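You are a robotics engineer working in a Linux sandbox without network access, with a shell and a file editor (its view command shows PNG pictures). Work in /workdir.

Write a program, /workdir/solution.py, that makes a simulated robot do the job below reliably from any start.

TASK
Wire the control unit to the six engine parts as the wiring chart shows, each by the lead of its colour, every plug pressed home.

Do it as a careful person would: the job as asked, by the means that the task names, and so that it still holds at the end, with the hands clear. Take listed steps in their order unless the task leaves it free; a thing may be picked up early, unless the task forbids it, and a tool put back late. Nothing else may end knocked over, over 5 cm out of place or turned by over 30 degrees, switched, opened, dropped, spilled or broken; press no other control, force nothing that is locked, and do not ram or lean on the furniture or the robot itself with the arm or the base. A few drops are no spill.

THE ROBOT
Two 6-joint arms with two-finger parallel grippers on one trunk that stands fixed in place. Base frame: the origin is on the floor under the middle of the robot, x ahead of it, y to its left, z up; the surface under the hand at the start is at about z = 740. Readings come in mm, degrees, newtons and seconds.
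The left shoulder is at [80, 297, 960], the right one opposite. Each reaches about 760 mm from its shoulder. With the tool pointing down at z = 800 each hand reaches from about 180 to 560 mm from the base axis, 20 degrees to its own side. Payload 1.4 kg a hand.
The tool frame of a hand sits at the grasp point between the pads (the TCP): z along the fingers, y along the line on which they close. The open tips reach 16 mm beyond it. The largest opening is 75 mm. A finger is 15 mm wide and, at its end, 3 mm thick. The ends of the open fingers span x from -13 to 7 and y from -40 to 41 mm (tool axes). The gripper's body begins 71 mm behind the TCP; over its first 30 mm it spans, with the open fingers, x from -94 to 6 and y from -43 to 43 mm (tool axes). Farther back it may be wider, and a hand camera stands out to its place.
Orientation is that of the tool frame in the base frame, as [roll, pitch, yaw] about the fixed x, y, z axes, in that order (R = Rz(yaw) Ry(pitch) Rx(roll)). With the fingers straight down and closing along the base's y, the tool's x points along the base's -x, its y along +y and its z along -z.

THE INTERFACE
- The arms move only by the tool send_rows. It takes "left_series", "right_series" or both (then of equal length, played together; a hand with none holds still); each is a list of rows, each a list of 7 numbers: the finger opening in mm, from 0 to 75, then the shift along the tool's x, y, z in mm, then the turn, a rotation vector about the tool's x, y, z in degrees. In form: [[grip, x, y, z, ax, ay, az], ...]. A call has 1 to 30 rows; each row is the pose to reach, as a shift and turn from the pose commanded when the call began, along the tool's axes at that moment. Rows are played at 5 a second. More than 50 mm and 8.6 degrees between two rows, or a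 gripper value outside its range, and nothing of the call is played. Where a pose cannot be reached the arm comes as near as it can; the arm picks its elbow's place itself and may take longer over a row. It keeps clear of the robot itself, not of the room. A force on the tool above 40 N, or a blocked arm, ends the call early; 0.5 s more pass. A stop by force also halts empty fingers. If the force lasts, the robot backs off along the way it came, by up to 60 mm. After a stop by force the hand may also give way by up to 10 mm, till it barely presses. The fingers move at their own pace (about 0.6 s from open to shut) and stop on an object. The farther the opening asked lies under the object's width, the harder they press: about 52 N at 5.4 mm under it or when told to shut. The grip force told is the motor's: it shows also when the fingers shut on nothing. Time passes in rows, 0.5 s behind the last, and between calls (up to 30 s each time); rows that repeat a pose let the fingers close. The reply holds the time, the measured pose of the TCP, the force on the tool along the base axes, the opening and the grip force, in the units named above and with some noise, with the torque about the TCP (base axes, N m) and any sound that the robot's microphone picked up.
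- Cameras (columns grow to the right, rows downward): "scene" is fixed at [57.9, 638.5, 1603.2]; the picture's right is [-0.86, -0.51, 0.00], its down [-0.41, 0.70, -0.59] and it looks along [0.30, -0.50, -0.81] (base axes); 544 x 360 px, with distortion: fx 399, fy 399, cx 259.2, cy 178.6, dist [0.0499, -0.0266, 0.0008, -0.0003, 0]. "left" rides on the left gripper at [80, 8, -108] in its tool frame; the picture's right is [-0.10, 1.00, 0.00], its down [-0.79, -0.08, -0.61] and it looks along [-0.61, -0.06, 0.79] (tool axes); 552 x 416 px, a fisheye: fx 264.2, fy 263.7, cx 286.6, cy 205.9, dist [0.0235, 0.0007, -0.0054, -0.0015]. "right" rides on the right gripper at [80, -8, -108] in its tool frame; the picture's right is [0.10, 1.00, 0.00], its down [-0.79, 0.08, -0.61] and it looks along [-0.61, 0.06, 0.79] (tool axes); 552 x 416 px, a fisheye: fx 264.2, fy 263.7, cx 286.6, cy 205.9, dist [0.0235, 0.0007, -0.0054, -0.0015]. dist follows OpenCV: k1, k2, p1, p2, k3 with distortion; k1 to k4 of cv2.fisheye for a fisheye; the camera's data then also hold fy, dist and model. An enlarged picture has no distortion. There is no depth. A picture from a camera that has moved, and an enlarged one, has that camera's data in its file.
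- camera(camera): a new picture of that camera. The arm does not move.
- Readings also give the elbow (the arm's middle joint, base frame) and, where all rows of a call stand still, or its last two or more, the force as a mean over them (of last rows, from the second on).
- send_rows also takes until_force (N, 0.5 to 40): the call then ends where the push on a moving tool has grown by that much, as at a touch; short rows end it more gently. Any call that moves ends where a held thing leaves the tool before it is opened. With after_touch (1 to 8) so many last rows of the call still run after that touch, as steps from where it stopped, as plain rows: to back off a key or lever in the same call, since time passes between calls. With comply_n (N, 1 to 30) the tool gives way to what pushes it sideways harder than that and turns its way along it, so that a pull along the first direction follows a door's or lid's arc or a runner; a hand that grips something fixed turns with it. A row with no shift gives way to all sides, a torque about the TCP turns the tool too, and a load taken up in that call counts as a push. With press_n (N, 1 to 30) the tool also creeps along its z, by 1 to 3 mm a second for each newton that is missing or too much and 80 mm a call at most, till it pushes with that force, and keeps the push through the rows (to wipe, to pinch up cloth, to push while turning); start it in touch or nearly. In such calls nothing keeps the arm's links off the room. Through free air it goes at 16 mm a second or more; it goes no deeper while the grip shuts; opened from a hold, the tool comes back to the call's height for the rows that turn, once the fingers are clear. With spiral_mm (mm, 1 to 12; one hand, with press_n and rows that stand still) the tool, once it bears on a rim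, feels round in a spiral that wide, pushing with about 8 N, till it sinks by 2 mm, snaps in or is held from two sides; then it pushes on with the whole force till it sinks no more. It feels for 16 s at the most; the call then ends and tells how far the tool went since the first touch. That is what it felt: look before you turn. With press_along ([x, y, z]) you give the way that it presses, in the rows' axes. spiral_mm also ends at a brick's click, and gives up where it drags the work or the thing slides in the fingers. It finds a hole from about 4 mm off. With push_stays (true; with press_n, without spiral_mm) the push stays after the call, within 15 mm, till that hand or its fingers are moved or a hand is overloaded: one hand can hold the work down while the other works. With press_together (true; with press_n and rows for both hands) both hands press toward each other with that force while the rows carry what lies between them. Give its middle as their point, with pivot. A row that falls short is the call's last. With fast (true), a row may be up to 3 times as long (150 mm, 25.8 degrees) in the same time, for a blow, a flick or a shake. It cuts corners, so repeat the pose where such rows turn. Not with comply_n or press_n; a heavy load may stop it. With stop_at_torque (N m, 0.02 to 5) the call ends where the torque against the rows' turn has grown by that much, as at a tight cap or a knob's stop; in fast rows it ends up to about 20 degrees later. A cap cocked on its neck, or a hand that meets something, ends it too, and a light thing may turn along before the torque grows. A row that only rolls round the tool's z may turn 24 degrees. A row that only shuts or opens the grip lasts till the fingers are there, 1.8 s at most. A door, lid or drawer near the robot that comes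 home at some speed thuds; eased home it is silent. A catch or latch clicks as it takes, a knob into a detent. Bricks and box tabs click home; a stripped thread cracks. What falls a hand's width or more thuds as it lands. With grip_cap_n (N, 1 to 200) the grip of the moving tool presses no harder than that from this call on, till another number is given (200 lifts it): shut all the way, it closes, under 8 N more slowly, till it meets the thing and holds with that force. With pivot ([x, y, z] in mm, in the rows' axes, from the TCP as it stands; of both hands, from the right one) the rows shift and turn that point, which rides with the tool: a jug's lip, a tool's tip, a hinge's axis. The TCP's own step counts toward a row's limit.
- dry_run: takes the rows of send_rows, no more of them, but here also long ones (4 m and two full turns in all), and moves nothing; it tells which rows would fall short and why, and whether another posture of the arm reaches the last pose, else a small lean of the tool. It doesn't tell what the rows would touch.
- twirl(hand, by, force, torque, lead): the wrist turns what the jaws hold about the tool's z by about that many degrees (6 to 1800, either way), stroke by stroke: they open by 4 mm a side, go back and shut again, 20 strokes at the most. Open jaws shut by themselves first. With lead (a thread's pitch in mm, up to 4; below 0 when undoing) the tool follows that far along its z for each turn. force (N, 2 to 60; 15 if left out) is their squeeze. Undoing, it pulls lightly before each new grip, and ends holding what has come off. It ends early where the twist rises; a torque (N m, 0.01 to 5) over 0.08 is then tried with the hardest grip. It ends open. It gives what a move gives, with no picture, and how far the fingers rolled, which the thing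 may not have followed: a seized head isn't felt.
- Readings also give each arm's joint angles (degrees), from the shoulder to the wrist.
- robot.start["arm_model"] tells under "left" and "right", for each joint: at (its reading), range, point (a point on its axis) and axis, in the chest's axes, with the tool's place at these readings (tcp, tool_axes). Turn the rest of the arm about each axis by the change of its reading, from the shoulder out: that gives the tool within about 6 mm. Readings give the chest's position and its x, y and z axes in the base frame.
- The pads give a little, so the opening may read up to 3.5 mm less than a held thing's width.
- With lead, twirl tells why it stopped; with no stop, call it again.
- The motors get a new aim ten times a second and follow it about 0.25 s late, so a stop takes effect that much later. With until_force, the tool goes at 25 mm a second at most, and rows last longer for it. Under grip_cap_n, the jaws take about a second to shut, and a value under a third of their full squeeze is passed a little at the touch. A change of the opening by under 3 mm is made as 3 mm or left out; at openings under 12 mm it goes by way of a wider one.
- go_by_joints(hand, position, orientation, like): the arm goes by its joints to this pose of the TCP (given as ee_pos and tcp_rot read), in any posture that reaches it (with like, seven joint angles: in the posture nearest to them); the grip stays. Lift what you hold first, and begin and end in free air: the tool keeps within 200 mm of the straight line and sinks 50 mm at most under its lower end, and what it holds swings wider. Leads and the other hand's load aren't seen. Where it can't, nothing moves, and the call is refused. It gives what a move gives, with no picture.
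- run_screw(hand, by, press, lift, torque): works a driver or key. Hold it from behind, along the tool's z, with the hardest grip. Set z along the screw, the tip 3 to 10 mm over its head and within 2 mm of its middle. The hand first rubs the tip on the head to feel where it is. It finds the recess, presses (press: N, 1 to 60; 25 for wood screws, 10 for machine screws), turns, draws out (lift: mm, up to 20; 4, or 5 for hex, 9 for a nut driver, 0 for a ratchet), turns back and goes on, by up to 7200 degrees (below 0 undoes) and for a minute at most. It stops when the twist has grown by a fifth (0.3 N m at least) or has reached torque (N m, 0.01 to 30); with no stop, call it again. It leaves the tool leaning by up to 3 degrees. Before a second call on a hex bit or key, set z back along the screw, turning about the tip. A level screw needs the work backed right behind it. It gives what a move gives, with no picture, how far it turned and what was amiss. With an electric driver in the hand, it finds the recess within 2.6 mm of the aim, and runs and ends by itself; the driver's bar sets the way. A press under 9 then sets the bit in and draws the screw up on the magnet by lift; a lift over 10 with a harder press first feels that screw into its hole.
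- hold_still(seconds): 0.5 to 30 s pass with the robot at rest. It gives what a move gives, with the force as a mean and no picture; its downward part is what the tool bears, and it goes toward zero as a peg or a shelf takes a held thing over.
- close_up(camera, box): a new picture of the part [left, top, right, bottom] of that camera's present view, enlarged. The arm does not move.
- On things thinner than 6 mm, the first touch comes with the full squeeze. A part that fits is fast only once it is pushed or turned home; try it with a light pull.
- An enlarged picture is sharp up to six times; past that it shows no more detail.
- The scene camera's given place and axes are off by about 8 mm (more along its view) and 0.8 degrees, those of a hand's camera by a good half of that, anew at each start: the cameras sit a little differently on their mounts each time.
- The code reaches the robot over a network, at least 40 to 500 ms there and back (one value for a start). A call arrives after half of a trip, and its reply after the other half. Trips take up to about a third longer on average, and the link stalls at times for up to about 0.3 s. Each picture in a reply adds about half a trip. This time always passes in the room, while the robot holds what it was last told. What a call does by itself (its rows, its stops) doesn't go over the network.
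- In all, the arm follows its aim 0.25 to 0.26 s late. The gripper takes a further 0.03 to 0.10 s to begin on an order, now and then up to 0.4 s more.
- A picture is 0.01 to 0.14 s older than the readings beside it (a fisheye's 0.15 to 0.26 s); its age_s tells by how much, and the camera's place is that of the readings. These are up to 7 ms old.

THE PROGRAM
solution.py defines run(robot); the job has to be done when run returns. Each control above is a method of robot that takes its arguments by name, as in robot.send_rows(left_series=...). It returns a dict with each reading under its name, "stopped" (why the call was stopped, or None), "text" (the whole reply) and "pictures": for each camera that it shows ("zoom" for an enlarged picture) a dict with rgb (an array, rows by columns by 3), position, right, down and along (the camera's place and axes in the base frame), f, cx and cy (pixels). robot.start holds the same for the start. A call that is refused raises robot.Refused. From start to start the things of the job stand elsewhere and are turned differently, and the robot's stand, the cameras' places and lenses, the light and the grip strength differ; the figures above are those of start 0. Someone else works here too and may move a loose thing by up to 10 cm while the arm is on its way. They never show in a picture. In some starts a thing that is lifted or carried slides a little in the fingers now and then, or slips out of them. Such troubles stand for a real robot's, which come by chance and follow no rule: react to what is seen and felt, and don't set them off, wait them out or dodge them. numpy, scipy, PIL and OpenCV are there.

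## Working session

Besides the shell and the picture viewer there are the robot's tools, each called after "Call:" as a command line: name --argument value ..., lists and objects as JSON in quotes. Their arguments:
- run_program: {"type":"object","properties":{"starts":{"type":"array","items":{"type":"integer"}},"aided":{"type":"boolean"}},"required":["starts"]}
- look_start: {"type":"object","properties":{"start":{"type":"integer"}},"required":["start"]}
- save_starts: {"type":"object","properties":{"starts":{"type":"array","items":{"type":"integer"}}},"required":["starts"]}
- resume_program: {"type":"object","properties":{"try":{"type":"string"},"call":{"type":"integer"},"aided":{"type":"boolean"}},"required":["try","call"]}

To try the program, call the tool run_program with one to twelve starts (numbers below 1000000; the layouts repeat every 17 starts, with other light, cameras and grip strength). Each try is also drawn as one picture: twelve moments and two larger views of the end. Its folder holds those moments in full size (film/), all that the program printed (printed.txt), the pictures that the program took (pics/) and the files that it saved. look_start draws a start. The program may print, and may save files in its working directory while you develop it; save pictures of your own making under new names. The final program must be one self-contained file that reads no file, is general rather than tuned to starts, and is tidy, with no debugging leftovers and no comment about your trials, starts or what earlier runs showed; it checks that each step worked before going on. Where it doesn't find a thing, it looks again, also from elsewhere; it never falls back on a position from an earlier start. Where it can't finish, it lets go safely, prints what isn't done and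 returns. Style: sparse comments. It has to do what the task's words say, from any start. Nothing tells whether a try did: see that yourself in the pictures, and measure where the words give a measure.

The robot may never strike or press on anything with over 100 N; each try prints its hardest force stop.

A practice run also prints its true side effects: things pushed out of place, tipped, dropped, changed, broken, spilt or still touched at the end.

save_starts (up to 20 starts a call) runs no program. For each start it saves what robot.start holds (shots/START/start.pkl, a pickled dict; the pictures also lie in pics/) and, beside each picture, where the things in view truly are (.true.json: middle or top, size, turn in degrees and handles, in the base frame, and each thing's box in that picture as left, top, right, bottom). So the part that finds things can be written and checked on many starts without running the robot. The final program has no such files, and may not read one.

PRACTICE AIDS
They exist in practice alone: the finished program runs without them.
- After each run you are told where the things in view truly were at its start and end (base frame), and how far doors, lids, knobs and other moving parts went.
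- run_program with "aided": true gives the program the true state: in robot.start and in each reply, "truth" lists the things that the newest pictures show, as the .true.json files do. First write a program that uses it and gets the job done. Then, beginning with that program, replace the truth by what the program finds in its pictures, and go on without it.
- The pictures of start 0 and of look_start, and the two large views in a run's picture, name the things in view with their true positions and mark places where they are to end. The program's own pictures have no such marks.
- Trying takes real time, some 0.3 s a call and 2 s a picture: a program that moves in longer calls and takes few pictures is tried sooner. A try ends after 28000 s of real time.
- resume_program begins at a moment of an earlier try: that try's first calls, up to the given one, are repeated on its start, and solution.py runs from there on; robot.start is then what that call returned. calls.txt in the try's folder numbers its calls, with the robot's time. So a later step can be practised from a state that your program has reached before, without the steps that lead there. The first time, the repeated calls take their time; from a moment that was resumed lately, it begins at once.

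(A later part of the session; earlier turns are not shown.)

```bash
cd /workdir && cat src/d_plug.py src/e_arm.py src/f_room.py
```

```text
# ---------------------------------------------------------------- plugs in pictures

def ring(x, radius):
    angles = np.arange(8) * np.pi / 4
    return np.c_[np.full(8, x), radius * np.cos(angles), radius * np.sin(angles)]


# The convex pieces of a plug from its cable to its nose: where each ends, its corners, whether it is coloured.
PLUG_PIECES = [(-22, np.r_[ring(-30, 2.3), ring(-22, 2.3)], True), (-12, np.r_[ring(-22, 3.2), ring(-12, 5)], False),
               (12, corners(.5 - BODY, BODY - .5), True), (22, corners((12, -6.5, -3.5), (22, 6.5, 3.5)), False)]
BODY_SOLID = planes_of(corners(-BODY, BODY))
TAIL_SOLID = planes_of(np.r_[ring(-40, 3), ring(-22, 3.4), ring(-12, 5.2)])
NOSE_SOLID = planes_of(PLUG_PIECES[3][1])


def plug_edges(view, T, seated=False):
    eye = inv(T)[:3, 3]
    body = outline(np.zeros(3), (12.1, 10.03, 7.05), 1.75, eye, (12, 12, 7), PLUG_BODY)
    body = body[~hidden(body[:, :3], eye, TAIL_SOLID, .5) & ~hidden(body[:, :3], eye, NOSE_SOLID, -.1)]
    rows = [np.empty((0, 10))]
    if not seated:
        rows += [outline(X * 16, (5.95, 6.55, 3.5), radius, eye, counts, PLUG_DARK) for radius, counts in ((0, (5, 0, 0)), (1.2, (0, 7, 0)))]
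    facing, offset = np.arctan2(eye[2], eye[1]), np.hypot(eye[1], eye[2])
    span = np.arccos(np.clip((5 + .175 * (eye[0] + 12)) / offset, -1, 1))
    if .1 < span < 3:
        for angle in (facing + span, facing - span):
            u = np.cos(angle) * Y + np.sin(angle) * Z
            rows.append(line(5 * u - 12 * X, 3.25 * u - 22 * X, u, 5, PLUG_DARK))
    if eye[0] < -.3 * offset:
        for angle in facing + span * np.linspace(-.85, .85, 11):
            u = np.cos(angle) * Y + np.sin(angle) * Z
            rows.append(np.r_[4.95 * u - 12.1 * X, np.cross(X, u), u, PLUG_DARK][None])
    dark = np.vstack(rows)
    dark = dark[(np.abs(dark[:, 0]) > 12) & ~hidden(dark[:, :3] + .7 * dark[:, 6:9] * (dark[:, :1] > 0), eye, BODY_SOLID)]
    edges = np.r_[body, dark[(dark[:, 0] < 21) | (np.abs(dark[:, 1]) < 5.3)]]
    return edges[view.sees(apply(T, edges[:, :3]), .2)]


class Patch:
    """A small square of a picture round a point, resampled for matching whole plugs."""

    def __init__(self, view, point, colour, half=42., count=70):
        self.view, self.count = view, count
        across = unit(np.cross(Y, point))
        self.axes = np.array([across, np.cross(unit(point), across), unit(point)])
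        self.f = norm(point) * count / (2 * half)
        grid = (np.stack(np.meshgrid(*2 * [np.arange(count)]), -1) - count / 2) / self.f
        points = np.dstack([grid, np.ones((count, count))]) @ self.axes * norm(point)
        blur = .4 * view.f[0] / self.f
        rgb = sample(cv2.GaussianBlur(view.rgb, (0, 0), blur) if blur > 1 else view.rgb, view.project(points))
        self.seen = view.sees(points, .5).astype(np.float32)
        self.coloured = likeness(rgb, colour).astype(np.float32)
        self.dark = likeness(rgb, 'dark').astype(np.float32)

    def labels(self, T):
        """0 for background, then 1 to 4 for the plug's pieces."""
        labels, eye_x = np.zeros((self.count,) * 2, np.uint8), inv(T)[0, 3]
        nearest = min(sum(eye_x > piece[0] for piece in PLUG_PIECES), 3)
        for i in sorted(range(4), key=lambda i: -abs(i - nearest)):
            P = apply(T, PLUG_PIECES[i][1]) @ self.axes.T
            uv = np.rint(16 * (P[:, :2] / P[:, 2:] * self.f + self.count / 2)).astype(np.int32)
            cv2.fillConvexPoly(labels, cv2.convexHull(uv), i + 1, shift=4)
        return labels

    def match(self, T, reach):
        """How well a plug fits near this pose, up to 1, and the pose moved to where it fits best."""
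        labels = self.labels(T)
        rim = (cv2.dilate(labels, np.ones((7, 7), np.uint8)) > 0) & (labels == 0)
        rim &= cv2.dilate((labels == 1).astype(np.uint8), np.ones((9, 9), np.uint8)) == 0
        body, dark = (labels == 3) + .7 * (labels == 1), (labels == 2) | (labels == 4)
        pad = int(np.ceil(reach * self.f / norm(T[:3, 3])))
        total = 0
        for image, weights in ((2 * self.coloured - 1, body), (2 * self.dark - 1, 1.3 * dark),
                               (self.coloured, -.9 * rim - .5 * dark), (self.dark, -.3 * rim)):
            total = total + cv2.matchTemplate(np.pad(image * self.seen, pad), weights.astype(np.float32), cv2.TM_CCORR)
        row, column = np.unravel_index(total.argmax(), total.shape)
        step = np.array([column - pad, row - pad]) @ self.axes[:2] * norm(T[:3, 3]) / self.f
        return total.max() / (body.sum() + 1.3 * dark.sum()), shifted(T, step)


def lying(place, heading, pitch=0., roll=0., lift=0.):
    """The pose of a plug that rests on the table, or this much above it."""
    R = about(2, heading) @ about(1, pitch) @ about(0, roll)
    return frame(R, (*place[:2], TABLE + lift + np.abs(R[2]) @ (BODY - 1.5) + 1.5))


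def at_height(camera, point, z):
    """Where the line of sight through a point (camera frame) reaches a height."""
    way = camera[:3, :3] @ unit(point)
    return camera[:3, 3] + way * (z - camera[2, 3]) / min(way[2], -.02)


def match_lying(view, point, colour, reach):
    """The best fits of a plug near a point, lying flat and lying anyhow: their scores and poses (camera frame)."""
    camera = view.pose
    patch = Patch(view, apply(inv(camera), point), colour, 34. + reach)

    def attempt(point, state, reach):
        T = lying(X, *np.multiply(state, (DEG, DEG, DEG, 1)))
        T[:3, 3] = at_height(camera, point, T[2, 3])
        score, T = patch.match(inv(camera) @ T, reach)
        return score - np.abs(state[1:]) @ (.0012, .0008, .002), T, state

    def best(fits):
        return max(fits, key=lambda fit: fit[0])

    fits = [attempt(apply(inv(camera), point), np.array([heading, 0, 0, 0.]), reach) for heading in range(0, 360, 15)]
    first = best(fits)
    flat = best(attempt(first[1][:3, 3], first[2] + (change, 0, 0, 0), 3) for change in (-8, -4, 0, 4, 8))
    free = []
    for fit in flat, best(fit for fit in fits if np.cos((fit[2][0] - first[2][0]) * DEG) < .7):
        for index, changes in ((3, (6, 12, 20)), (2, (-25, 25, -50, 50, -70, 70, 90)), (1, (-12, 12, -25, 25)), (0, (-7, 7)),
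                               (2, (-12, 12)), (1, (-7, 7)), (3, (-3, 3)), (0, (-4, 4))):
            states = [fit[2] + change * np.eye(4)[index] for change in changes]
            fit = best([fit] + [attempt(fit[1][:3, 3], state, 3) for state in states if state[3] >= 0])
        free.append(fit)
    return flat[:2], best(free)[:2]


def match_held(view, T, colour):
    """The best fit of a plug that may have slid or tipped between the fingers: its score and pose."""
    patch = Patch(view, T[:3, 3], colour)
    fit = patch.match(T, 9)
    for changes in ((-20, -10, 10, 20), (-5, 5)):
        fits = [patch.match(fit[1] @ frame(about(1, change * DEG)), 4) for change in changes]
        fit = max([fit] + [(score - .03, pose) for score, pose in fits], key=lambda fit: fit[0])
    return fit


def fit_plug(view, T, colour, spread, slack=2., prior=None, seated=False):
    """Refines a plug's pose (camera frame) in an enlarged picture; returns it and the share of edges that fit."""
    def edges_for(pose):
        return plug_edges(view, pose, seated)

    size = view.f[0] / norm(T[:3, 3])
    start = best_shift(view, T, edges_for(T), slack * size, colour, np.linspace(-4, 4, 9) * slack)
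    reaches = np.maximum(size * np.array([1.4, 1, .7, .5, .35, .35]), 2)
    fit, _, share = fit_edges(view, frame(T[:3, :3], start[:3, 3]), edges_for, spread, reaches, colour, T if prior is None else prior)
    return fit, share


# ---------------------------------------------------------------- arms

JOINTS = [0, 1, 3, 4, 5, 6]
STIFFNESS = np.array([80, 80, 80, 10, 10, 10]) * 1000.
FRICTION = np.array([.26, .62, .62, .36, .4, .38]) * DEG
# An arm's errors: joint offsets, sag under load, the camera's shift and turn on its mount, a shift of the whole arm.
USUAL_ERRORS = np.r_[np.zeros(7), [.35 * DEG] * 3, np.zeros(11)]
ERROR_SPREAD = np.r_[[.4 * DEG] * 3, [3 * DEG] * 3, [.25 * DEG] * 6, [5.] * 3, [.5 * DEG] * 3, [20.] * 3]


class Arm:
    """One arm: its kinematics, what is known of its errors, and its motion.

    Joint angles are the motors' readings; poses are true ones unless named otherwise."""

    def __init__(self, robot, name):
        self.robot, self.name = robot, name
        self.side = 1 if name == 'left' else -1
        model = robot.start['arm_model'][name]
        points = np.array(model['point'])[JOINTS] + robot.start['chest position']
        self.signs = np.array([-self.side, 1, 1, 1, -self.side, -self.side])
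        self.zero = np.array([0, 0, 0, 0, 90, 0])
        self.limits = np.sort(self.angles(np.array(model['range']).T), 0)
        q = self.angles(model['at'])
        self.base = np.r_[points[0, :2], points[1, 2]]
        self.offset = norm(points[1] - self.base)
        self.upper, self.fore = norm(np.diff(points[1:4], axis=0))
        self.crook = q[1] + q[2] - np.arccos((points[3, 2] - points[2, 2]) / self.fore)
        self.link = (points[4] - points[3]) @ about(2, q[0]) @ about(1, q[1:4].sum()) @ Z
        self.reach = np.zeros(3)
        wrist = self.forward(q)
        self.reach = apply(inv(wrist), np.add(model['tcp'], robot.start['chest position'])) * (1, 0, 1)
        self.errors = USUAL_ERRORS.copy()
        self.gain = None
        self.read(robot.start)
        self.aim = self.q.copy()
        self.grip, self.synced, self.way = 75., False, np.zeros(6)
        self.partner, self.sounds = None, ''
        self.lens = View(robot.start['pictures'][name], self)
        self.given_mount = inv(self.forward(self.q)) @ self.lens.reported
        table = apply(inv(self.lens.reported), np.mgrid[240:450:5, -200:400:5, TABLE:TABLE + 1].reshape(3, -1).T)
        self.gain = WOOD / np.median(sample(self.lens.rgb, self.lens.project(table[self.lens.sees(table, 8.)])), 0)

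    def angles(self, degrees):
        return (np.asarray(degrees, float)[..., JOINTS] - self.zero) * self.signs * DEG

    def chain(self, q):
        """The tool's pose and each joint's point and axis."""
        R = about(2, q[0])
        shoulder = self.base + R[:, 0] * self.offset
        elbow = shoulder + R @ about(1, q[1])[:, 2] * self.upper
        pitch = elbow + R @ about(1, q[1] + q[2] - self.crook)[:, 2] * self.fore
        link = R @ about(1, q[1] + q[2] + q[3])
        wrist = pitch + link[:, 2] * self.link
        tool = link @ about(0, q[4]) @ about(2, q[5])
        return (frame(tool, wrist + tool @ self.reach), np.array([self.base, shoulder, elbow, pitch, wrist, wrist]),
                np.array([Z, R[:, 1], R[:, 1], R[:, 1], link[:, 0], tool[:, 2]]))

    def forward(self, q):
        return self.chain(q)[0]

    def jacobian(self, q, point):
        _, points, axes = self.chain(q)
        return np.r_[np.cross(axes, point - points).T, axes.T]

    def inverse(self, T):
        wrist = T[:3, 3] - T[:3, :3] @ self.reach - self.base
        azimuth = np.arctan2(wrist[1], wrist[0])
        M = about(2, -azimuth) @ T[:3, :3]
        pitch = np.arctan2(M[0, 2], M[2, 2]) % (2 * np.pi)
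        out = np.hypot(*wrist[:2]) - self.offset - self.link * np.sin(pitch)
        up = wrist[2] - self.link * np.cos(pitch)
        cosine = (out ** 2 + up ** 2 - self.upper ** 2 - self.fore ** 2) / (2 * self.upper * self.fore)
        bend = np.arccos(np.clip(cosine, -1, 1))
        lift = np.arctan2(out, up) - np.arctan2(self.fore * np.sin(bend), self.upper + self.fore * np.cos(bend))
        elbow = bend + self.crook
        return np.array([azimuth, lift, elbow, pitch - lift - elbow, -np.arcsin(np.clip(M[1, 2], -1, 1)),
                         np.arctan2(M[1, 0], M[1, 1])])

    def room(self, q):
        """The least angle left to a joint's limit or to a stretched elbow."""
        return min((q - self.limits[0]).min(), (self.limits[1] - q).min(), q[2] - self.crook - 14 * DEG)

    def loads(self, q):
        T, points, axes = self.chain(q)
        lever = T[:3, 3] - T[:3, :3] @ self.reach / 2 - points
        return (axes[:, 1] * lever[:, 0] - axes[:, 0] * lever[:, 1]) / 400

    def bent(self, q):
        return self.errors[:6] + self.errors[6:12] * self.loads(q)

    def true_pose(self, q):
        return shifted(self.forward(q + self.bent(q)), self.errors[18:])

    def solve(self, T):
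        q = self.inverse(shifted(T, -self.errors[18:]))
        return q - self.bent(q - self.bent(q))

    @property
    def pose(self):
        return self.true_pose(self.q)

    @property
    def mount(self):
        return frame(turn(self.errors[15:18]) @ self.given_mount[:3, :3], self.given_mount[:3, 3] + self.errors[12:15])

    def read(self, reply):
        turned = Rotation.from_euler('xyz', reply[self.name + '_tcp_rot'], degrees=True).as_matrix()
        self.q = self.inverse(frame(turned, reply[self.name + '_ee_pos']))
        self.width = reply[self.name + '_width']
        self.force = np.array(reply[self.name + '_force'])
        self.readings = [float(angle) for angle in reply[self.name + '_joint angles']]

    def play(self, aims, grip=None):
        """Commands these joint angles, one a row."""
        self.grip = self.grip if grip is None else grip
        for first in range(0, len(aims), 30):
            part, start = aims[first:first + 30], self.forward(self.aim)
            rows = [[float(v) for v in (self.grip, *difference(start, self.forward(q)) / (1, 1, 1, DEG, DEG, DEG))] for q in part]
            reply = self.robot.send_rows(**{self.name + '_series': rows})
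            self.read(reply)
            self.aim = part[-1].copy()
            self.sounds += str(reply.get('heard') or '')
            if reply.get('heard'): log('HEARD', reply['heard'])
            if reply['stopped'] or 'out of reach' in reply['text']:
                for arm in (self, self.partner) if reply['stopped'] else (self,):
                    arm.read(reply)
                    arm.aim, arm.synced = arm.q.copy(), False
                raise Trouble(f'the {self.name} arm stopped short: {reply["stopped"] or "out of reach"}')

    def sync(self):
        """Rows count from the commanded pose, so after a stop it is set anew, in free air."""
        T = self.forward(self.q)
        turned = Rotation.from_matrix(T[:3, :3]).as_euler('xyz', degrees=True)
        q = self.q
        reply = self.robot.go_by_joints(hand=self.name, position=T[:3, 3].tolist(), orientation=turned.tolist(), like=self.readings)
        self.read(reply)
        self.aim, self.synced = q, not reply['stopped']

    def steps(self, start, end, stride):
        """Joint angles from start to end, with the tool moving by stride (mm) at most."""
        move = difference(self.forward(start), self.forward(end))
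        count = int(max(norm(move[:3]), 300 * norm(move[3:]), 300 * np.abs(end - start).max()) / stride) + 1
        return [start + (end - start) * k / count for k in range(1, count + 1)]

    def follow(self, path, grip=None, stride=30., rest=0):
        """Moves through these joint angles, aiming ahead by what friction holds each joint back."""
        aims, at = [], self.q
        for q in path:
            self.way = np.where(np.abs(q - at) > .3 * DEG, np.sign(q - at), self.way)
            aims += [step + self.way * FRICTION for step in self.steps(at, q, stride)]
            at = q
        self.play(self.steps(self.aim, aims[0], 36) + aims[1:] + aims[-1:] * rest, grip)

    def glide(self, T, grip=None, stride=5.):
        q = self.solve(T)
        if self.room(q) < -2 * DEG:
            raise Trouble(f'the {self.name} arm cannot reach that far')
        self.follow([q], grip, stride)

    def creep(self, shift, stride=3.):
        """Shifts the command without turning it, so that joints which keep their direction keep their lag."""
        start, count = self.forward(self.aim), int(norm(shift) / stride) + 1
        self.play([self.inverse(shifted(start, shift * k / count)) for k in range(1, count + 1)])

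    def leaning(self, q, point, force):
        """The aim at which the soft joints, standing at q, press a point of the tool with this force."""
        return q + self.jacobian(q, apply(self.forward(q), point))[:3].T @ force / STIFFNESS

    def set_grip(self, grip):
        self.play([self.aim] * 4, grip)

    def look(self):
        return View(self.robot.camera(camera=self.name)['pictures'][self.name], self)

    def zoom(self, point, half):
        """An enlarged picture of what lies within half (mm) of a point in the camera frame."""
        u, v = self.lens.project(np.asarray(point, float))
        reach = max(half * self.lens.f[0] / norm(point), 44)
        width, height = self.lens.size
        u, v = np.clip(u, reach, width - reach), np.clip(v, reach, height - reach)
        box = [int(round(value)) for value in (u - reach, v - reach, u + reach, v + reach)]
        return View(self.robot.close_up(camera=self.name, box=box)['pictures']['zoom'], self)


class Calibration:
    """The bench's place and both arms' errors, from every sight of the bench so far."""

    PLAY = .15 * DEG

    def __init__(self, arms):
        self.arms, self.sights, self.fingers = arms, [], {}
        self.bench = None

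    def count(self, arm):
        return sum(sight[0] is arm for sight in self.sights)

    def add(self, view, T, information):
        if self.bench is None:
            seen = view.pose @ T
            self.bench = frame(turn(Z * heading_of(seen)), (*seen[:2, 3], TABLE + SOCKET_HEIGHT))
        covariance = 2 * np.linalg.inv(information + 1e-6 * np.eye(6))
        covariance[4, 4] += (1.5 * DEG) ** 2
        self.sights.append((view.arm, view.q, T, covariance))
        self.update(4 if self.count(view.arm) < 6 else 1)

    def update(self, rounds):
        size = len(USUAL_ERRORS)
        for _ in range(rounds):
            spread = np.r_[1e3, 1e3, 1, ERROR_SPREAD, ERROR_SPREAD]
            A = np.diag(1 / spread ** 2)
            b = np.concatenate([np.zeros(3)] + [USUAL_ERRORS - arm.errors for arm in self.arms]) / spread ** 2
            for n, arm in enumerate(self.arms):
                own = 3 + n * size + np.arange(size)
                for J, r, weight in self.evidence(arm):
                    index = np.r_[:3, own]
                    A[np.ix_(index, index)] += J.T @ weight @ J
                    b[index] += J.T @ weight @ r
            step = np.linalg.solve(A, b)
            self.bench = frame(turn(Z * step[2]) @ self.bench[:3, :3], self.bench[:3, 3] + (*step[:2], 0))
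            for arm, change in zip(self.arms, step[3:].reshape(2, -1)):
                arm.errors = arm.errors + change

    def evidence(self, arm):
        """Each measurement's derivatives (by the bench's place and the arm's errors), misfit and weight."""
        q = arm.lens.q
        read = arm.forward(q)[:3, 3]
        joints = arm.jacobian(q, read)[:3]
        yield (np.c_[np.zeros((3, 3)), joints, joints * arm.loads(q), np.zeros((3, 6)), np.eye(3)],
               read - arm.true_pose(q)[:3, 3], np.eye(3) / 6 ** 2)
        if arm in self.fingers:
            yield np.eye(24)[15:18], self.fingers[arm] - arm.mount[:3, 3], np.eye(3) / .3 ** 2
        for q, T, covariance in (sight[1:] for sight in self.sights if sight[0] is arm):
            tool = arm.true_pose(q)
            camera = tool @ arm.mount
            seen, axes = camera @ T, tool[:3, :3]
            back = np.kron(np.eye(2), seen[:3, :3].T)
            joints = back @ arm.jacobian(q + arm.bent(q), seen[:3, 3] - arm.errors[18:])
            mount = back @ np.block([[axes, np.cross(axes.T, seen[:3, 3] - camera[:3, 3]).T], [np.zeros((3, 3)), axes]])
            weight = np.linalg.inv(covariance + self.PLAY ** 2 * joints @ joints.T)
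            r = difference(seen, self.bench)
            yield (np.c_[-back[:, [0, 1, 5]], joints, joints * arm.loads(q), mount, back[:, :3]], r,
                   weight / (1 + r @ weight @ r / 30 * (self.count(arm) > 5)))


# ---------------------------------------------------------------- what the hands must keep clear of

BENCH_BOXES = [((8, -445, -46), (125, 445, -40)), ((14, -400, -40), (120, 400, 35)), ((20, -420, -40), (120, 400, 54)),
               ((30, -290, -40), (100, -226, 68)), ((36, 336, -40), (100, 392, 128)), ((140, -230, -46), (300, 230, 500))]
BENCH_BOXES += [((0, y - 12, -9), (14, y + 12, 9)) for y in SOCKETS.values()]
ROBOT_BOX = ((-300, -430, 0), (135, 430, 925))


def gripper_points(width):
    """Points on the hand's surface, fingertips first."""
    points = []
    for z in (16, 11, 5, -3, -12, -20, -32, -45, -54, -62):
        far, thick = (np.interp(-z, [-cut[0] for cut in FINGER], [cut[k] for cut in FINGER]) for k in (1, 2))
        points += [(x, side * (width / 2 + y), z) for side in (1, -1) for y in (0, thick)
                   for x in np.linspace(7, far, 3 if z > -15 else 6)]
    for (x0, y0, z0), (x1, y1, z1) in (((-94, -44, -210), (7, 44, -70)), CAMERA_BODY):
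        points += list(np.mgrid[x0:x1:5j, y0:y1:5j, z0:z1:5j].reshape(3, -1).T)
    return np.array(points)


class Room:
    """The fixed things round the hands, and the plugs that are home."""

    def __init__(self, calibration):
        self.calibration, self.seated, self.hands = calibration, {}, {}

    @property
    def bench(self):
        return self.calibration.bench

    def socket(self, name, gap=0.):
        """A plug's pose with its body this far from the socket."""
        return self.bench @ frame(p=(-BODY[0] - gap, SOCKETS[name], 0))

    def seated_plugs(self):
        return [frame(p=(-BODY[0], SOCKETS[name], 0)) for name in self.seated]

    def hand(self, T, width):
        if width not in self.hands:
            self.hands[width] = gripper_points(width)
        return apply(T, self.hands[width])

    def clearance(self, T, width):
        """The gap between the hand and the room; the fingers alone may come down to the table."""
        points = self.hand(T, round(width))
        gap = min(box_distance(points, *ROBOT_BOX).min(), points[-250:, 2].min() - TABLE - 4)
        if self.bench is None:
            return gap
        points = apply(inv(self.bench), points)
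        points = points[points[:, 0] > -90]
        if not len(points):
            return min(gap, 40)
        boxes = np.array(BENCH_BOXES + [((-36, SOCKETS[name] - 10, -7), (0, SOCKETS[name] + 10, 7)) for name in self.seated])
        return min(gap, 40, box_distance(points[:, None], boxes[:, 0], boxes[:, 1]).min())

    def above(self, arm, T, level, back):
        """Joint angles for a pose raised toward a level, drawn in to the shoulder where reach runs out."""
        near = self.bench is not None and apply(inv(self.bench), T[:3, 3])[0] > -120
        rise, inward = max(TABLE + level - T[2, 3], 0), unit((arm.base - T[:3, 3]) * (1, 1, 0))
        for share in (1, .8, .6, .4, .2) if rise or back * near else ():
            for pull in (0, 25, 50, 80):
                q = arm.solve(shifted(T, Z * rise * share - X * back * near + inward * min(pull, rise * share / 2)))
                if arm.room(q) > 2 * DEG:
                    return [q]
        return []

    def route(self, arm, goal, width, heights):
        """Joint angles that lead to the goal: up to the first height, across to the second, and down."""
        start, end = arm.pose, arm.solve(goal)
        needed = min(12, self.clearance(start, width) - 1, self.clearance(goal, width) - 1)
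        lowest = min(start[2, 3], goal[2, 3], TABLE + min(heights) - 20) - 2
        routes = []
        for extra in (0, 40, 90, 150):
            for back in (0, 35, 80):
                path = self.above(arm, start, heights[0] + extra, back) + self.above(arm, goal, heights[1] + extra, back) + [end]
                poses = [arm.true_pose(q) for a, b in zip([arm.q] + path, path) for q in arm.steps(a, b, 20)]
                margin = min(min(self.clearance(T, width) - needed, T[2, 3] - lowest) for T in poses)
                if margin >= 0:
                    return path
                routes.append((margin, path))
        margin, path = max(routes, key=lambda route: route[0])
        if margin < -6:
            raise Trouble(f'no clear way for the {arm.name} arm')
        return path
```

```bash
cd /workdir && cat src/g_map.py src/h_find.py src/i_plan.py src/z_dev.py; cat t30.py dev.py
```

```text
# ---------------------------------------------------------------- leads on the table

CELL = 2.
CELLS = np.moveaxis(np.mgrid[-380:60:CELL, -680:680:CELL], 0, -1)
CABLE_RADIUS = 2.3
LEAD = 535.
STRIDE = 5.
# The way in which a thin cable shifts the wood's colour, and how far that may be off, in degrees.
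TINTS = {'red': (-15, 22), 'orange': (36, 22), 'yellow': (100, 25), 'green': (165, 30), 'blue': (245, 35), 'white': (243, 30)}


def on_map(image, places):
    return sample(image, (places[..., 1::-1] - CELLS[0, 0, ::-1]) / CELL)


def disc(radius):
    r = int(radius / CELL + 1)
    weights = ramp(norm(np.moveaxis(np.mgrid[-r:r + 1, -r:r + 1], 0, -1)) * CELL, radius + 1, radius - 1)
    return (weights / weights.sum()).astype(np.float32)


def tints(rgb):
    """How much each pixel of a flat picture is tinted toward each lead's colour, against the wood round it."""
    logs, wood = np.log(np.maximum(rgb, 0) + 8), np.float32(likeness(rgb, 'wood') > .9)[..., None]
    ground = cv2.GaussianBlur(np.dstack([logs * wood, wood]), (0, 0), 9) + 1e-3 * np.r_[np.log(WOOD + 8), 1]
    red, green, blue = np.moveaxis(cv2.GaussianBlur(logs, (0, 0), .6) - ground[..., :3] / ground[..., 3:], -1, 0)
    way, size = np.arctan2(green - blue, red - green), np.hypot(green - blue, red - green)
    masks = {colour: ramp(size, .07, .26) * ramp(np.abs(wrap(way - angle * DEG)), (off + 10) * DEG, (off - 6) * DEG)
             for colour, (angle, off) in TINTS.items()}
    masks['white'] *= ramp(red + green, -.1, .15)
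    masks['blue'] *= ramp(red - blue, -.25, -.6) * ramp(red, 0, -.15)
    return {colour: np.float32(mask) for colour, mask in masks.items()}


def trace(mask, start, headings, length):
    """The smooth path from a plug's middle that keeps best to a cable."""
    ridge = cv2.GaussianBlur(mask, (0, 0), .9)
    ridge = np.minimum(1.3 * ridge, 1) - .5 * cv2.GaussianBlur(mask, (0, 0), 4)
    bends = np.array([0, 5, -5, 11, -11, 20, -20]) * DEG
    paths, scores = np.tile(start[:2], (len(headings), 1, 1)), np.zeros(len(headings))
    for step in range(int(length / STRIDE)):
        options = bends[:3] if step < 5 else bends
        ahead = (headings[:, None] + options).ravel()
        places = paths[:, -1].repeat(len(options), 0) + STRIDE * np.c_[np.cos(ahead), np.sin(ahead)]
        gains = (scores[:, None] - 2.5 * options ** 2).ravel() + on_map(ridge, places) * (step > 3)
        order = np.argsort(-gains)
        _, first = np.unique(np.rint(np.c_[places / 2.5, wrap(ahead) / .15])[order] @ (1e6, 1e3, 1), return_index=True)
        keep = order[np.sort(first)[:500]]
        paths, headings, scores = np.concatenate([paths[keep // len(options)], places[keep, None]], 1), ahead[keep], gains[keep]
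    return paths[0]
# ---------------------------------------------------------------- finding loose plugs

def attitude(T):
    """A plug's heading, pitch and roll, with whichever face is up taken as its top."""
    heading, pitch, roll = Rotation.from_matrix(T[:3, :3]).as_euler('ZYX')
    return heading, pitch, wrap(2 * roll) / 2


def underside(T):
    return T[2, 3] - np.abs(T[2, :3]) @ (BODY - 1.5) - 1.5


ALONG = -5.
BESIDE = np.stack(np.meshgrid(np.arange(-44., 36, 2), (1, -1), (13., 16, 19, 22), (-4.5, 3, 9), indexing='ij'), -1)
BESIDE = np.stack([BESIDE[..., 0], BESIDE[..., 1] * BESIDE[..., 2], BESIDE[..., 3]], -1)


class Plug:
    """A loose plug, and what lies beside it, as seen in enlarged pictures."""

    def __init__(self, colour, place):
        self.colour, self.place, self.pose, self.sights = colour, place, None, []

    def look(self, arm, reach):
        """Looks for the plug within reach of its last place and tells whether it is there."""
        camera = arm.pose @ arm.mount
        view = arm.zoom(apply(inv(camera), self.place), 38 + reach)
        fits = []
        for (score, T), bonus in zip(match_lying(view, self.place, self.colour, reach), (.1, 0)):
            fit, share = fit_plug(view, T, self.colour, [4, 4, 4, .08, .08, .1])
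            fits.append((score + share + bonus, score, share, camera @ fit))
        _, score, share, pose = max(fits, key=lambda fit: fit[0])
        log('inspect', self.colour, score, share, pose[:3, 3], np.array(attitude(pose)) / DEG)
        if score < .1 or share < .38:
            return False
        if self.pose is not None and (norm(pose[:3, 3] - self.place) > 12 or pose[:3, 0] @ self.pose[:3, 0] < .9):
            self.sights = []
        self.pose, self.place = pose, pose[:3, 3]
        points = apply(frame(about(2, heading_of(pose)), self.place), BESIDE.reshape(-1, 3))
        inside, own, eye = apply(inv(camera), points), apply(inv(pose), points), apply(inv(pose), camera[:3, 3])
        rgb = sample(view.rgb, view.project(inside))
        filled = np.max([likeness(rgb, colour) for colour in (*CHART, 'dark')], 0) > .5
        behind = own + 3 * (own - eye)
        seen = view.sees(inside, 1.5) & ~np.any([hidden(behind, eye, solid, 1.5) for solid in (BODY_SOLID, TAIL_SOLID, NOSE_SOLID)], 0)
        self.sights.append(np.where(seen, filled, 2).reshape(BESIDE.shape[:-1]))
        return True

    def landing(self):
        """How crowded the plug is, where along it the fingers best come down, and how much higher they must stay."""
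        filled = (np.min(self.sights, 0) == 1).mean(2).max(1)
        x = BESIDE[:, 0, 0, 0, 0] - ALONG
        crowding, offset = min((filled[np.abs(x - offset) < 8, 1:].max() + .2 * bool(offset) + abs(offset) / 200, offset)
                               for offset in (0, -10, -18, -28, 12, 20, 28))
        return crowding, offset, 4. * (filled[(x > min(offset, 0) - 8) & (x < max(offset, 0) + 8), 0].max() > .3)

    def covered(self):
        """Whether a cable may lie over the plug's front."""
        return (np.min(self.sights, 0) == 1)[np.abs(BESIDE[:, 0, 0, 0, 0] - 8) < 16, ..., 1:].mean() > .03


# ---------------------------------------------------------------- choosing grasps

OPENING = 34.
NOSE = X * 20
TIPS = np.array([(x, y, 16) for x in (7, -4.3) for y in (-OPENING / 2, OPENING / 2)])


def on_edge(pose):
    return abs(attitude(pose)[2]) > 55 * DEG


class Grasp:
    """A way to take a plug by its sides: the tool tilted back over the cable or, reversed, over the nose."""

    def __init__(self, tilt, reverse, lean):
        self.tilt, self.reverse, self.lean = tilt * DEG, reverse, lean * DEG
        self.cost = abs(tilt - 31) / 8 + abs(lean) / 8
        flat = lying(X, 0)
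        self.held = inv(self.tool(flat)) @ flat @ frame(about(0, self.lean))
        self.name = tilt, reverse, lean

    def tool(self, pose):
        heading, pitch, roll = attitude(pose)
        roll = np.clip(wrap(4 * roll) / 4 if on_edge(pose) else roll, -25 * DEG, 25 * DEG)
        R = about(2, heading) @ about(1, pitch) @ about(0, roll + self.lean) @ tool_axes(np.pi * self.reverse, self.tilt)
        place = apply(pose, X * ALONG) - R[:, 2] * 9
        return frame(R, (*place[:2], underside(pose) + 1.2 - (TIPS @ R[2]).min()))


GRASPS = sorted((Grasp(tilt, reverse, lean) for tilt in (31, 38, 23, 12) for reverse in (False, True) for lean in (0, 10, -10, 20, -20)),
                key=lambda grasp: grasp.cost)
FORWARD = [grasp for grasp in GRASPS if not grasp.reverse and not grasp.lean]


def relaxed(place, other):
    """How a plug comes to lie at a place, with its lead looping toward the robot and on to its other end."""
    gap = min(norm((place - other)[:2]), LEAD - 60) / 2
    bend = (place + other) / 2 - X * np.sqrt((LEAD / 2) ** 2 - gap ** 2)
    return lying(place, np.arctan2(place[1] - bend[1], place[0] - bend[0]))


class Planner:
    def __init__(self, room, arms):
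        self.room, self.arms = room, arms

    def free_sockets(self, colour):
        return [name for name in CHART[colour] if name not in self.room.seated]

    def reaches(self, arm, T, margin=4.):
        return min(arm.room(arm.solve(shifted(T, Z * rise))) for rise in (0, 48)) > margin * DEG

    def serves(self, arm, name, held, margin=6.):
        """Whether the arm can press a plug held like this into that socket."""
        T = self.room.socket(name) @ inv(held)
        q = arm.solve(T)
        pressing = arm.leaning(q, apply(held, NOSE), self.room.bench[:3, 0] * 28)
        return arm.room(q) > margin * DEG and arm.room(pressing) > -4 * DEG and self.room.clearance(T, OPENING) > -2

    def servers(self, names):
        return [(arm, grasp) for arm in self.arms for grasp in FORWARD if any(self.serves(arm, name, grasp.held) for name in names)]

    def within_reach(self, servers, pose, swings=(0, 25, -25)):
        """Whether one of these arms can take a plug that lies about so."""
        return any(all(self.reaches(arm, grasp.tool(pose @ frame(about(2, swing * DEG)))) for swing in swings) for arm, grasp in servers)

    def options(self, plug, other):
        """Ways to take a plug: their cost, the arm, the grasp and the socket, or None to lay it down anew."""
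        names, later = self.free_sockets(plug.colour), {}
        for name in names:
            socket, rest = self.room.socket(name)[:3, 3], [free for free in names if free != name]
            later[name] = norm(socket - plug.place) / 400
            if rest:
                later[name] += 5 * (not self.within_reach(self.servers(rest), relaxed(other, socket))) + 3 * ramp(abs(other[1] - socket[1]), 60, 25)
        crowding = 8 * plug.landing()[0]
        for arm in self.arms:
            for grasp in GRASPS:
                T = grasp.tool(plug.pose)
                if not self.reaches(arm, T):
                    continue
                gap = self.room.clearance(T, OPENING)
                if gap < 2:
                    continue
                cost = crowding + grasp.cost + 3 * ramp(gap, 10, 2) + 2 * ramp(arm.room(arm.solve(T)), 15 * DEG, 0)
                for name in names if not grasp.reverse and not on_edge(plug.pose) else ():
                    if self.serves(arm, name, grasp.held):
                        stretch = ramp(arm.room(arm.solve(self.room.socket(name) @ inv(grasp.held))), 25 * DEG, 0)
                        yield cost + later[name] + 2 * stretch, arm, grasp, name
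                yield cost + 12 + 3 * grasp.reverse, arm, grasp, None

    def resting_place(self, arm, plug, held, other, gaps):
        """Where this arm should lay a plug so that it can be taken straight to a socket; gaps is the free room on the table."""
        names, bench = self.free_sockets(plug.colour), self.room.bench
        servers, goal = self.servers(names), np.mean([self.room.socket(name)[:3, 3] for name in names], 0)
        strands = np.array([SOCKETS[name] for name in self.room.seated] + [1e3])
        rolls = (50, -50) if abs(held[1, 1]) < .7 else (0,)
        choices = []
        for spot in np.mgrid[-160:-69:15, -450:451:15, 0:1].reshape(3, -1).T:
            place = apply(bench, spot)
            pose = relaxed(place, other)
            free = np.mean([gaps[cell_of(apply(pose, X * x))] for x in (-15, 0, 12)])
            cost = (4 * ramp(free, 36, 10) + 3 * ramp(np.abs(strands - spot[1]).min(), 50, 20) + abs(spot[0] + 90) / 60
                    + norm(place - goal) / 400 + 20 * ramp(norm(place - other), 300, 420) + 2 * ramp(norm(place - other), 70, 30))
            choices += [(cost + abs(swing) / 15, pose, swing, roll) for swing in (0, 25, -25, 50, -50, 80, -80) for roll in rolls]
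        fallback = None
        for _, pose, swing, roll in sorted(choices, key=lambda choice: choice[0]):
            heading = heading_of(pose) + swing * DEG
            for pitch in (0, 12 * DEG):
                laid = lying(pose[:3, 3], heading, pitch, (roll + 90 * bool(roll)) * DEG, 6 * bool(roll))
                T = max((laid @ frame(about(0, flip)) @ inv(held) for flip in (0, np.pi)), key=lambda T: -T[2, 2])
                if self.reaches(arm, T) and self.room.clearance(T, OPENING) > 6:
                    fallback = T if fallback is None else fallback
                    if self.within_reach(servers, lying(pose[:3, 3], heading_of(pose) + swing * DEG / 2)):
                        return T
                    break
        if fallback is None:
            raise Trouble(f'no place to lay the {plug.colour} plug')
        return fallback


# ---- development wrapper
import pickle, traceback, glob, os, time as _time
_OUT = None
def _r(v):
    if isinstance(v, (float, np.floating)): return round(float(v), 2)
    if isinstance(v, (list, tuple)): return '(' + ' '.join(str(_r(x)) for x in v) + ')'
    return v
def log(*a):
    if _OUT is not None:
        with np.printoptions(suppress=True, precision=2, linewidth=200):
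            print(f'[{len(_REC.calls)}]', *[_r(v) for v in a], file=_OUT, flush=True)

def _strip(r):
    r = dict(r)
    r['pictures'] = {k: {a: b for a, b in p.items() if a != 'rgb'} for k, p in r.get('pictures', {}).items()}
    return r

def _load(d):
    start, calls = pickle.load(open(d + '/log.pkl', 'rb'))
    fs = sorted((f for f in glob.glob(d + '/pics/*.png') if '/000_' not in f), key=lambda f: int(f.split('/')[-1].split('_')[0]))
    todo = [p for c in calls if c[0] in ('camera', 'close_up') for p in c[2].get('pictures', {}).values() if 'file' not in p]
    for p, f in zip(todo, fs[len(fs) - len(todo):]): p['file'] = f
    return start, calls

class Recorder:
    def __init__(s, robot, start, past):
        s.robot, s.start, s.Refused, s.calls, s.past = robot, start, robot.Refused, [], past
    def __getattr__(s, name):
        def call(**kw):
            if len(s.calls) < len(s.past):
                c = s.past[len(s.calls)]
                assert c[0] == name, f'replay differs at {len(s.calls)}: {name} for {c[0]}'
                for k in ('left_series', 'right_series'):
                    if k in kw or k in c[1]:
                        d = np.abs(np.subtract(kw[k][-1], c[1][k][-1])).max()
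                        if d > .05: log('REPLAY DIFFERS', d)
                s.calls.append(c); r = dict(c[2])
                if 'refused' in r: raise s.Refused(r['refused'])
                r['pictures'] = {k: dict(p, rgb=cv2.imread(p['file'])[..., ::-1].copy()) for k, p in r['pictures'].items() if 'file' in p}
                return r
            try:
                r = getattr(s.robot, name)(**kw)
            except s.Refused as e:
                s.calls.append((name, kw, {'refused': str(e)})); raise
            s.calls.append((name, kw, _strip(r)))
            return r
        return call

_run = run
def run(robot):
    global _OUT, _REC
    start, past = robot.start, []
    if robot.start['time_s'] > 0:
        d, n = open('/workdir/resume.txt').read().split()
        start, past = _load('/workdir/runs/' + d); past = past[:int(n)]
    _OUT = open('out.txt', 'w'); _REC = Recorder(robot, start, past)
    t = _time.process_time()
    try:
        _run(_REC)
    except Exception:
        print(traceback.format_exc()[-400:]); traceback.print_exc(file=_OUT)
    finally:
        log('cpu', _time.process_time() - t)
        pickle.dump((start, _REC.calls), open('log.pkl', 'wb')); _OUT.close()
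from dev import *
D={(d[0],d[1]):d for d in pickle.load(open('flat.pkl','rb'))}
COL=dict(red=(0,0,255),orange=(0,140,255),yellow=(0,255,255),green=(0,200,0),blue=(255,80,0),white=(255,255,255))
def blobs(rgb,seen,colour):
    mask=(likeness(rgb,colour)*seen).astype(np.float32)
    full=cv2.filter2D(mask,-1,disc(10))-.6*np.maximum(cv2.filter2D(mask,-1,disc(34))-.3,0)
    full=cv2.GaussianBlur(full,(0,0),1.5)
    rows,columns=np.nonzero((full==cv2.dilate(full,np.ones((15,15),np.uint8)))&(full>.55))
    return sorted(((full[r,c],CELLS[r,c]) for r,c in zip(rows,columns)),key=lambda b:-b[0])
ims=[]
for key in eval(sys.argv[1]):
    s,i,rgb,seen,eye=D[key]; rgb=rgb.astype(np.float32); seen=seen&(CELLS[...,0]<4)
    t=time.time(); M=tints(rgb)
    im=np.clip(rgb*seen[...,None],0,255)[...,::-1].astype(np.uint8); mk=np.zeros_like(im)
    for c in M: M[c]*=seen; mk=np.maximum(mk,(M[c][...,None]*COL[c]).astype(np.uint8))
    im=cv2.resize(im,None,fx=1.5,fy=1.5); mk=cv2.resize(mk,None,fx=1.5,fy=1.5)
    for c in M:
        for f,p in blobs(rgb,seen,c)[:1]:
            path=trace(M[c],p,np.arange(0,360,10)*DEG,535); uv=((path-CELLS[0,0])[:,::-1]/CELL+.5)*1.5-.5
            cv2.polylines(im,[(uv*16).astype(np.int32)],False,(0,0,0),1,cv2.LINE_AA,4); cv2.circle(im,tuple(uv[53].astype(int)),4,COL[c],1);  cv2.circle(im,tuple(uv[0].astype(int)),3,(0,0,0),-1)
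    c=int((eye[1]+680)/CELL*1.5); o=np.hstack([np.pad(x,((0,0),(300,300),(0,0)))[30:300,c+20:c+580][::-1,::-1] for x in (im,mk)[:int(sys.argv[2])]]).copy()
    cv2.putText(o,str(key),(3,14),0,.5,(0,255,255),1); ims.append(o)
print(time.time()-t)
mont(ims,'v/m.png',3 if sys.argv[2]=='1' else 1,rot=False)
import glob,pickle,json,os,sys,time
for _f in sorted(glob.glob('/workdir/src/[a-y]_*.py')): exec(compile(open(_f).read(),_f,'exec'))
np.set_printoptions(suppress=True,linewidth=200,precision=2)
from mont import mont
class Fake:
    def __init__(s,start): s.start=start
def start_of(n): return pickle.load(open(f'/workdir/shots/{n}/start.pkl','rb'))
def draw(view,pts,col=(255,0,255),im=None,r=18):
    if im is None: im=np.clip(view.rgb[...,::-1],0,255).astype(np.uint8).copy()
    for u in view.project(pts):
        if np.abs(u).max()<3000: cv2.circle(im,(int(u[0]*16),int(u[1]*16)),r,col,-1,cv2.LINE_AA,4)
    return im
def eul(T): return Rotation.from_matrix(T[:3,:3]).as_euler('xyz',degrees=True)
def label(im,t):
    im=im[::-1,::-1].copy(); cv2.putText(im,str(t),(4,18),0,.6,(0,255,255),2); return im
def log(*a): print(*[round(float(v), 2) if isinstance(v, (float, np.floating)) else v for v in a])
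_z=open('/workdir/src/z_dev.py').read(); exec(_z[_z.index('def _load'):_z.index('class Recorder')]); exec(_z[_z.index('def _r('):_z.index('def log')])
def log(*a): print(*[_r(v) for v in a])
def load(d):
    d=glob.glob(f'/workdir/runs/{d}')[0]; return (d,*_load(d))
def picture(d,i,calls):
    (k,p),=calls[i][2]['pictures'].items(); p=dict(p); p['rgb']=cv2.imread(p['file'])[...,::-1].copy(); return k,p
class Replay:
    class Refused(Exception): pass
    class End(BaseException): pass
    def __init__(s,d,stop=None): s.d,s.start,s.calls=load(d); s.i=0; s.stop=stop or len(s.calls)
    def __getattr__(s,name):
        def call(**kw):
            if s.i>=s.stop or s.calls[s.i][0]!=name: raise s.End(f'{s.i} {name}')
            r=dict(s.calls[s.i][2])
            if r.get('pictures') and name in('camera','close_up'): k,p=picture(s.d,s.i,s.calls); r['pictures']={k:p}
            s.i+=1
            if 'refused' in r: raise s.Refused(r['refused'])
            return r
        return call

def views(d):
    d,start,calls=load(d); rb=Fake(start); arms={h:Arm(rb,h) for h in('left','right')}
    def gen():
        for i,(n,kw,r) in enumerate(calls):
            if n in('camera','close_up'): yield i,View(picture(d,i,calls)[1],arms[kw['camera']])
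            elif 'left_width' in r:
                for a in arms.values(): a.read(r)
    return arms,gen()
def truth(s):
    out={}
    for c in('left','right','scene'):
        j=json.load(open(f'/workdir/shots/{s}/pics/000_{c}.true.json'))
        for t in (j if isinstance(j,list) else j['things']):
            if 'plug' in t['name']: out[(t['name'].split()[0],*np.round(t['centre'][:2]))]=t
    return [(k[0],np.array(t['centre']),t) for k,t in out.items()]
def moves(d):
    """yield arm, list of row aims, q before, q after, reply, kw (assumes no resync)"""
    d,start,calls=load(d); rb=Fake(start); arms={h:Arm(rb,h) for h in('left','right')}
    for i,(n,kw,r) in enumerate(calls):
        if n=='go_by_joints' and 'refused' not in r:
            a=arms[kw['hand']]; a.aim=a.inverse(frame(Rotation.from_euler('xyz',kw['orientation'],degrees=True).as_matrix(),kw['position'])); a.read(r)
        if n!='send_rows' or 'refused' in r: continue
        for h,a in arms.items():
            q0=a.q.copy(); a.read(r)
            if h+'_series' in kw:
                S=a.forward(a.aim); aims=[a.aim]+[a.inverse(nudged(S,np.array(row[1:])*(1,1,1,DEG,DEG,DEG))) for row in kw[h+'_series']]; a.aim=aims[-1]
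                yield i,a,aims,q0,a.q.copy(),r,kw
                if r['stopped']: a.aim=a.q.copy()
def replay(d,stop,extra=None,hook=None):
    """runs the program on a recorded try up to a call; returns nothing, use hooks"""
    g=globals()
    if extra: exec(compile(open(extra).read(),extra,'exec'),g)
    if hook: hook(g)
    rb=Replay(d,stop); g['RB']=rb
    try: g['run'](rb)
    except Replay.End as e: pass
def show_fit(view,T,edges,colour,reach=4,crop=None,scale=1):
    im=np.clip(view.rgb[...,::-1],0,255).astype(np.uint8)
    im=cv2.resize(im,None,fx=scale,fy=scale,interpolation=cv2.INTER_CUBIC)
    if len(edges):
      uv,n,steps,st=edge_profiles(view,T,edges,reach,colour)
      for u,nn,s in zip(uv,n,st):
        u=(u+.5)*scale-.5
        cv2.circle(im,(int(u[0]*16),int(u[1]*16)),22,(0,255,0) if s.max()>.02 and abs(steps[s.argmax()])<1.5 else (0,0,255),-1,cv2.LINE_AA,4)
    if crop is not None:
        c=((view.project(apply(T,edges[:,:3]).mean(0))+.5)*scale).astype(int); im=np.pad(im,((crop,crop),(crop,crop),(0,0)))[c[1]:c[1]+2*crop,c[0]:c[0]+2*crop]
    return im

def calibrated(d, n=26):
    """replays the calibration, then yields (call index, view) with calibrated arms"""
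    rb=Replay(d); job=Job(rb); g=globals(); keep=g['log']; g['log']=lambda *a:None
    for arm in job.arms[::-1]: job.calibrate(arm)
    g['log']=keep
    def gen(want=None):
        for i,(n,kw,r) in enumerate(rb.calls):
            if n in('camera','close_up'):
                if want is None or i in want: yield i,View(picture(rb.d,i,rb.calls)[1],job.arms[kw['camera']=='right'])
            elif 'left_width' in r:
                for a in job.arms: a.read(r)
    return job,gen
```

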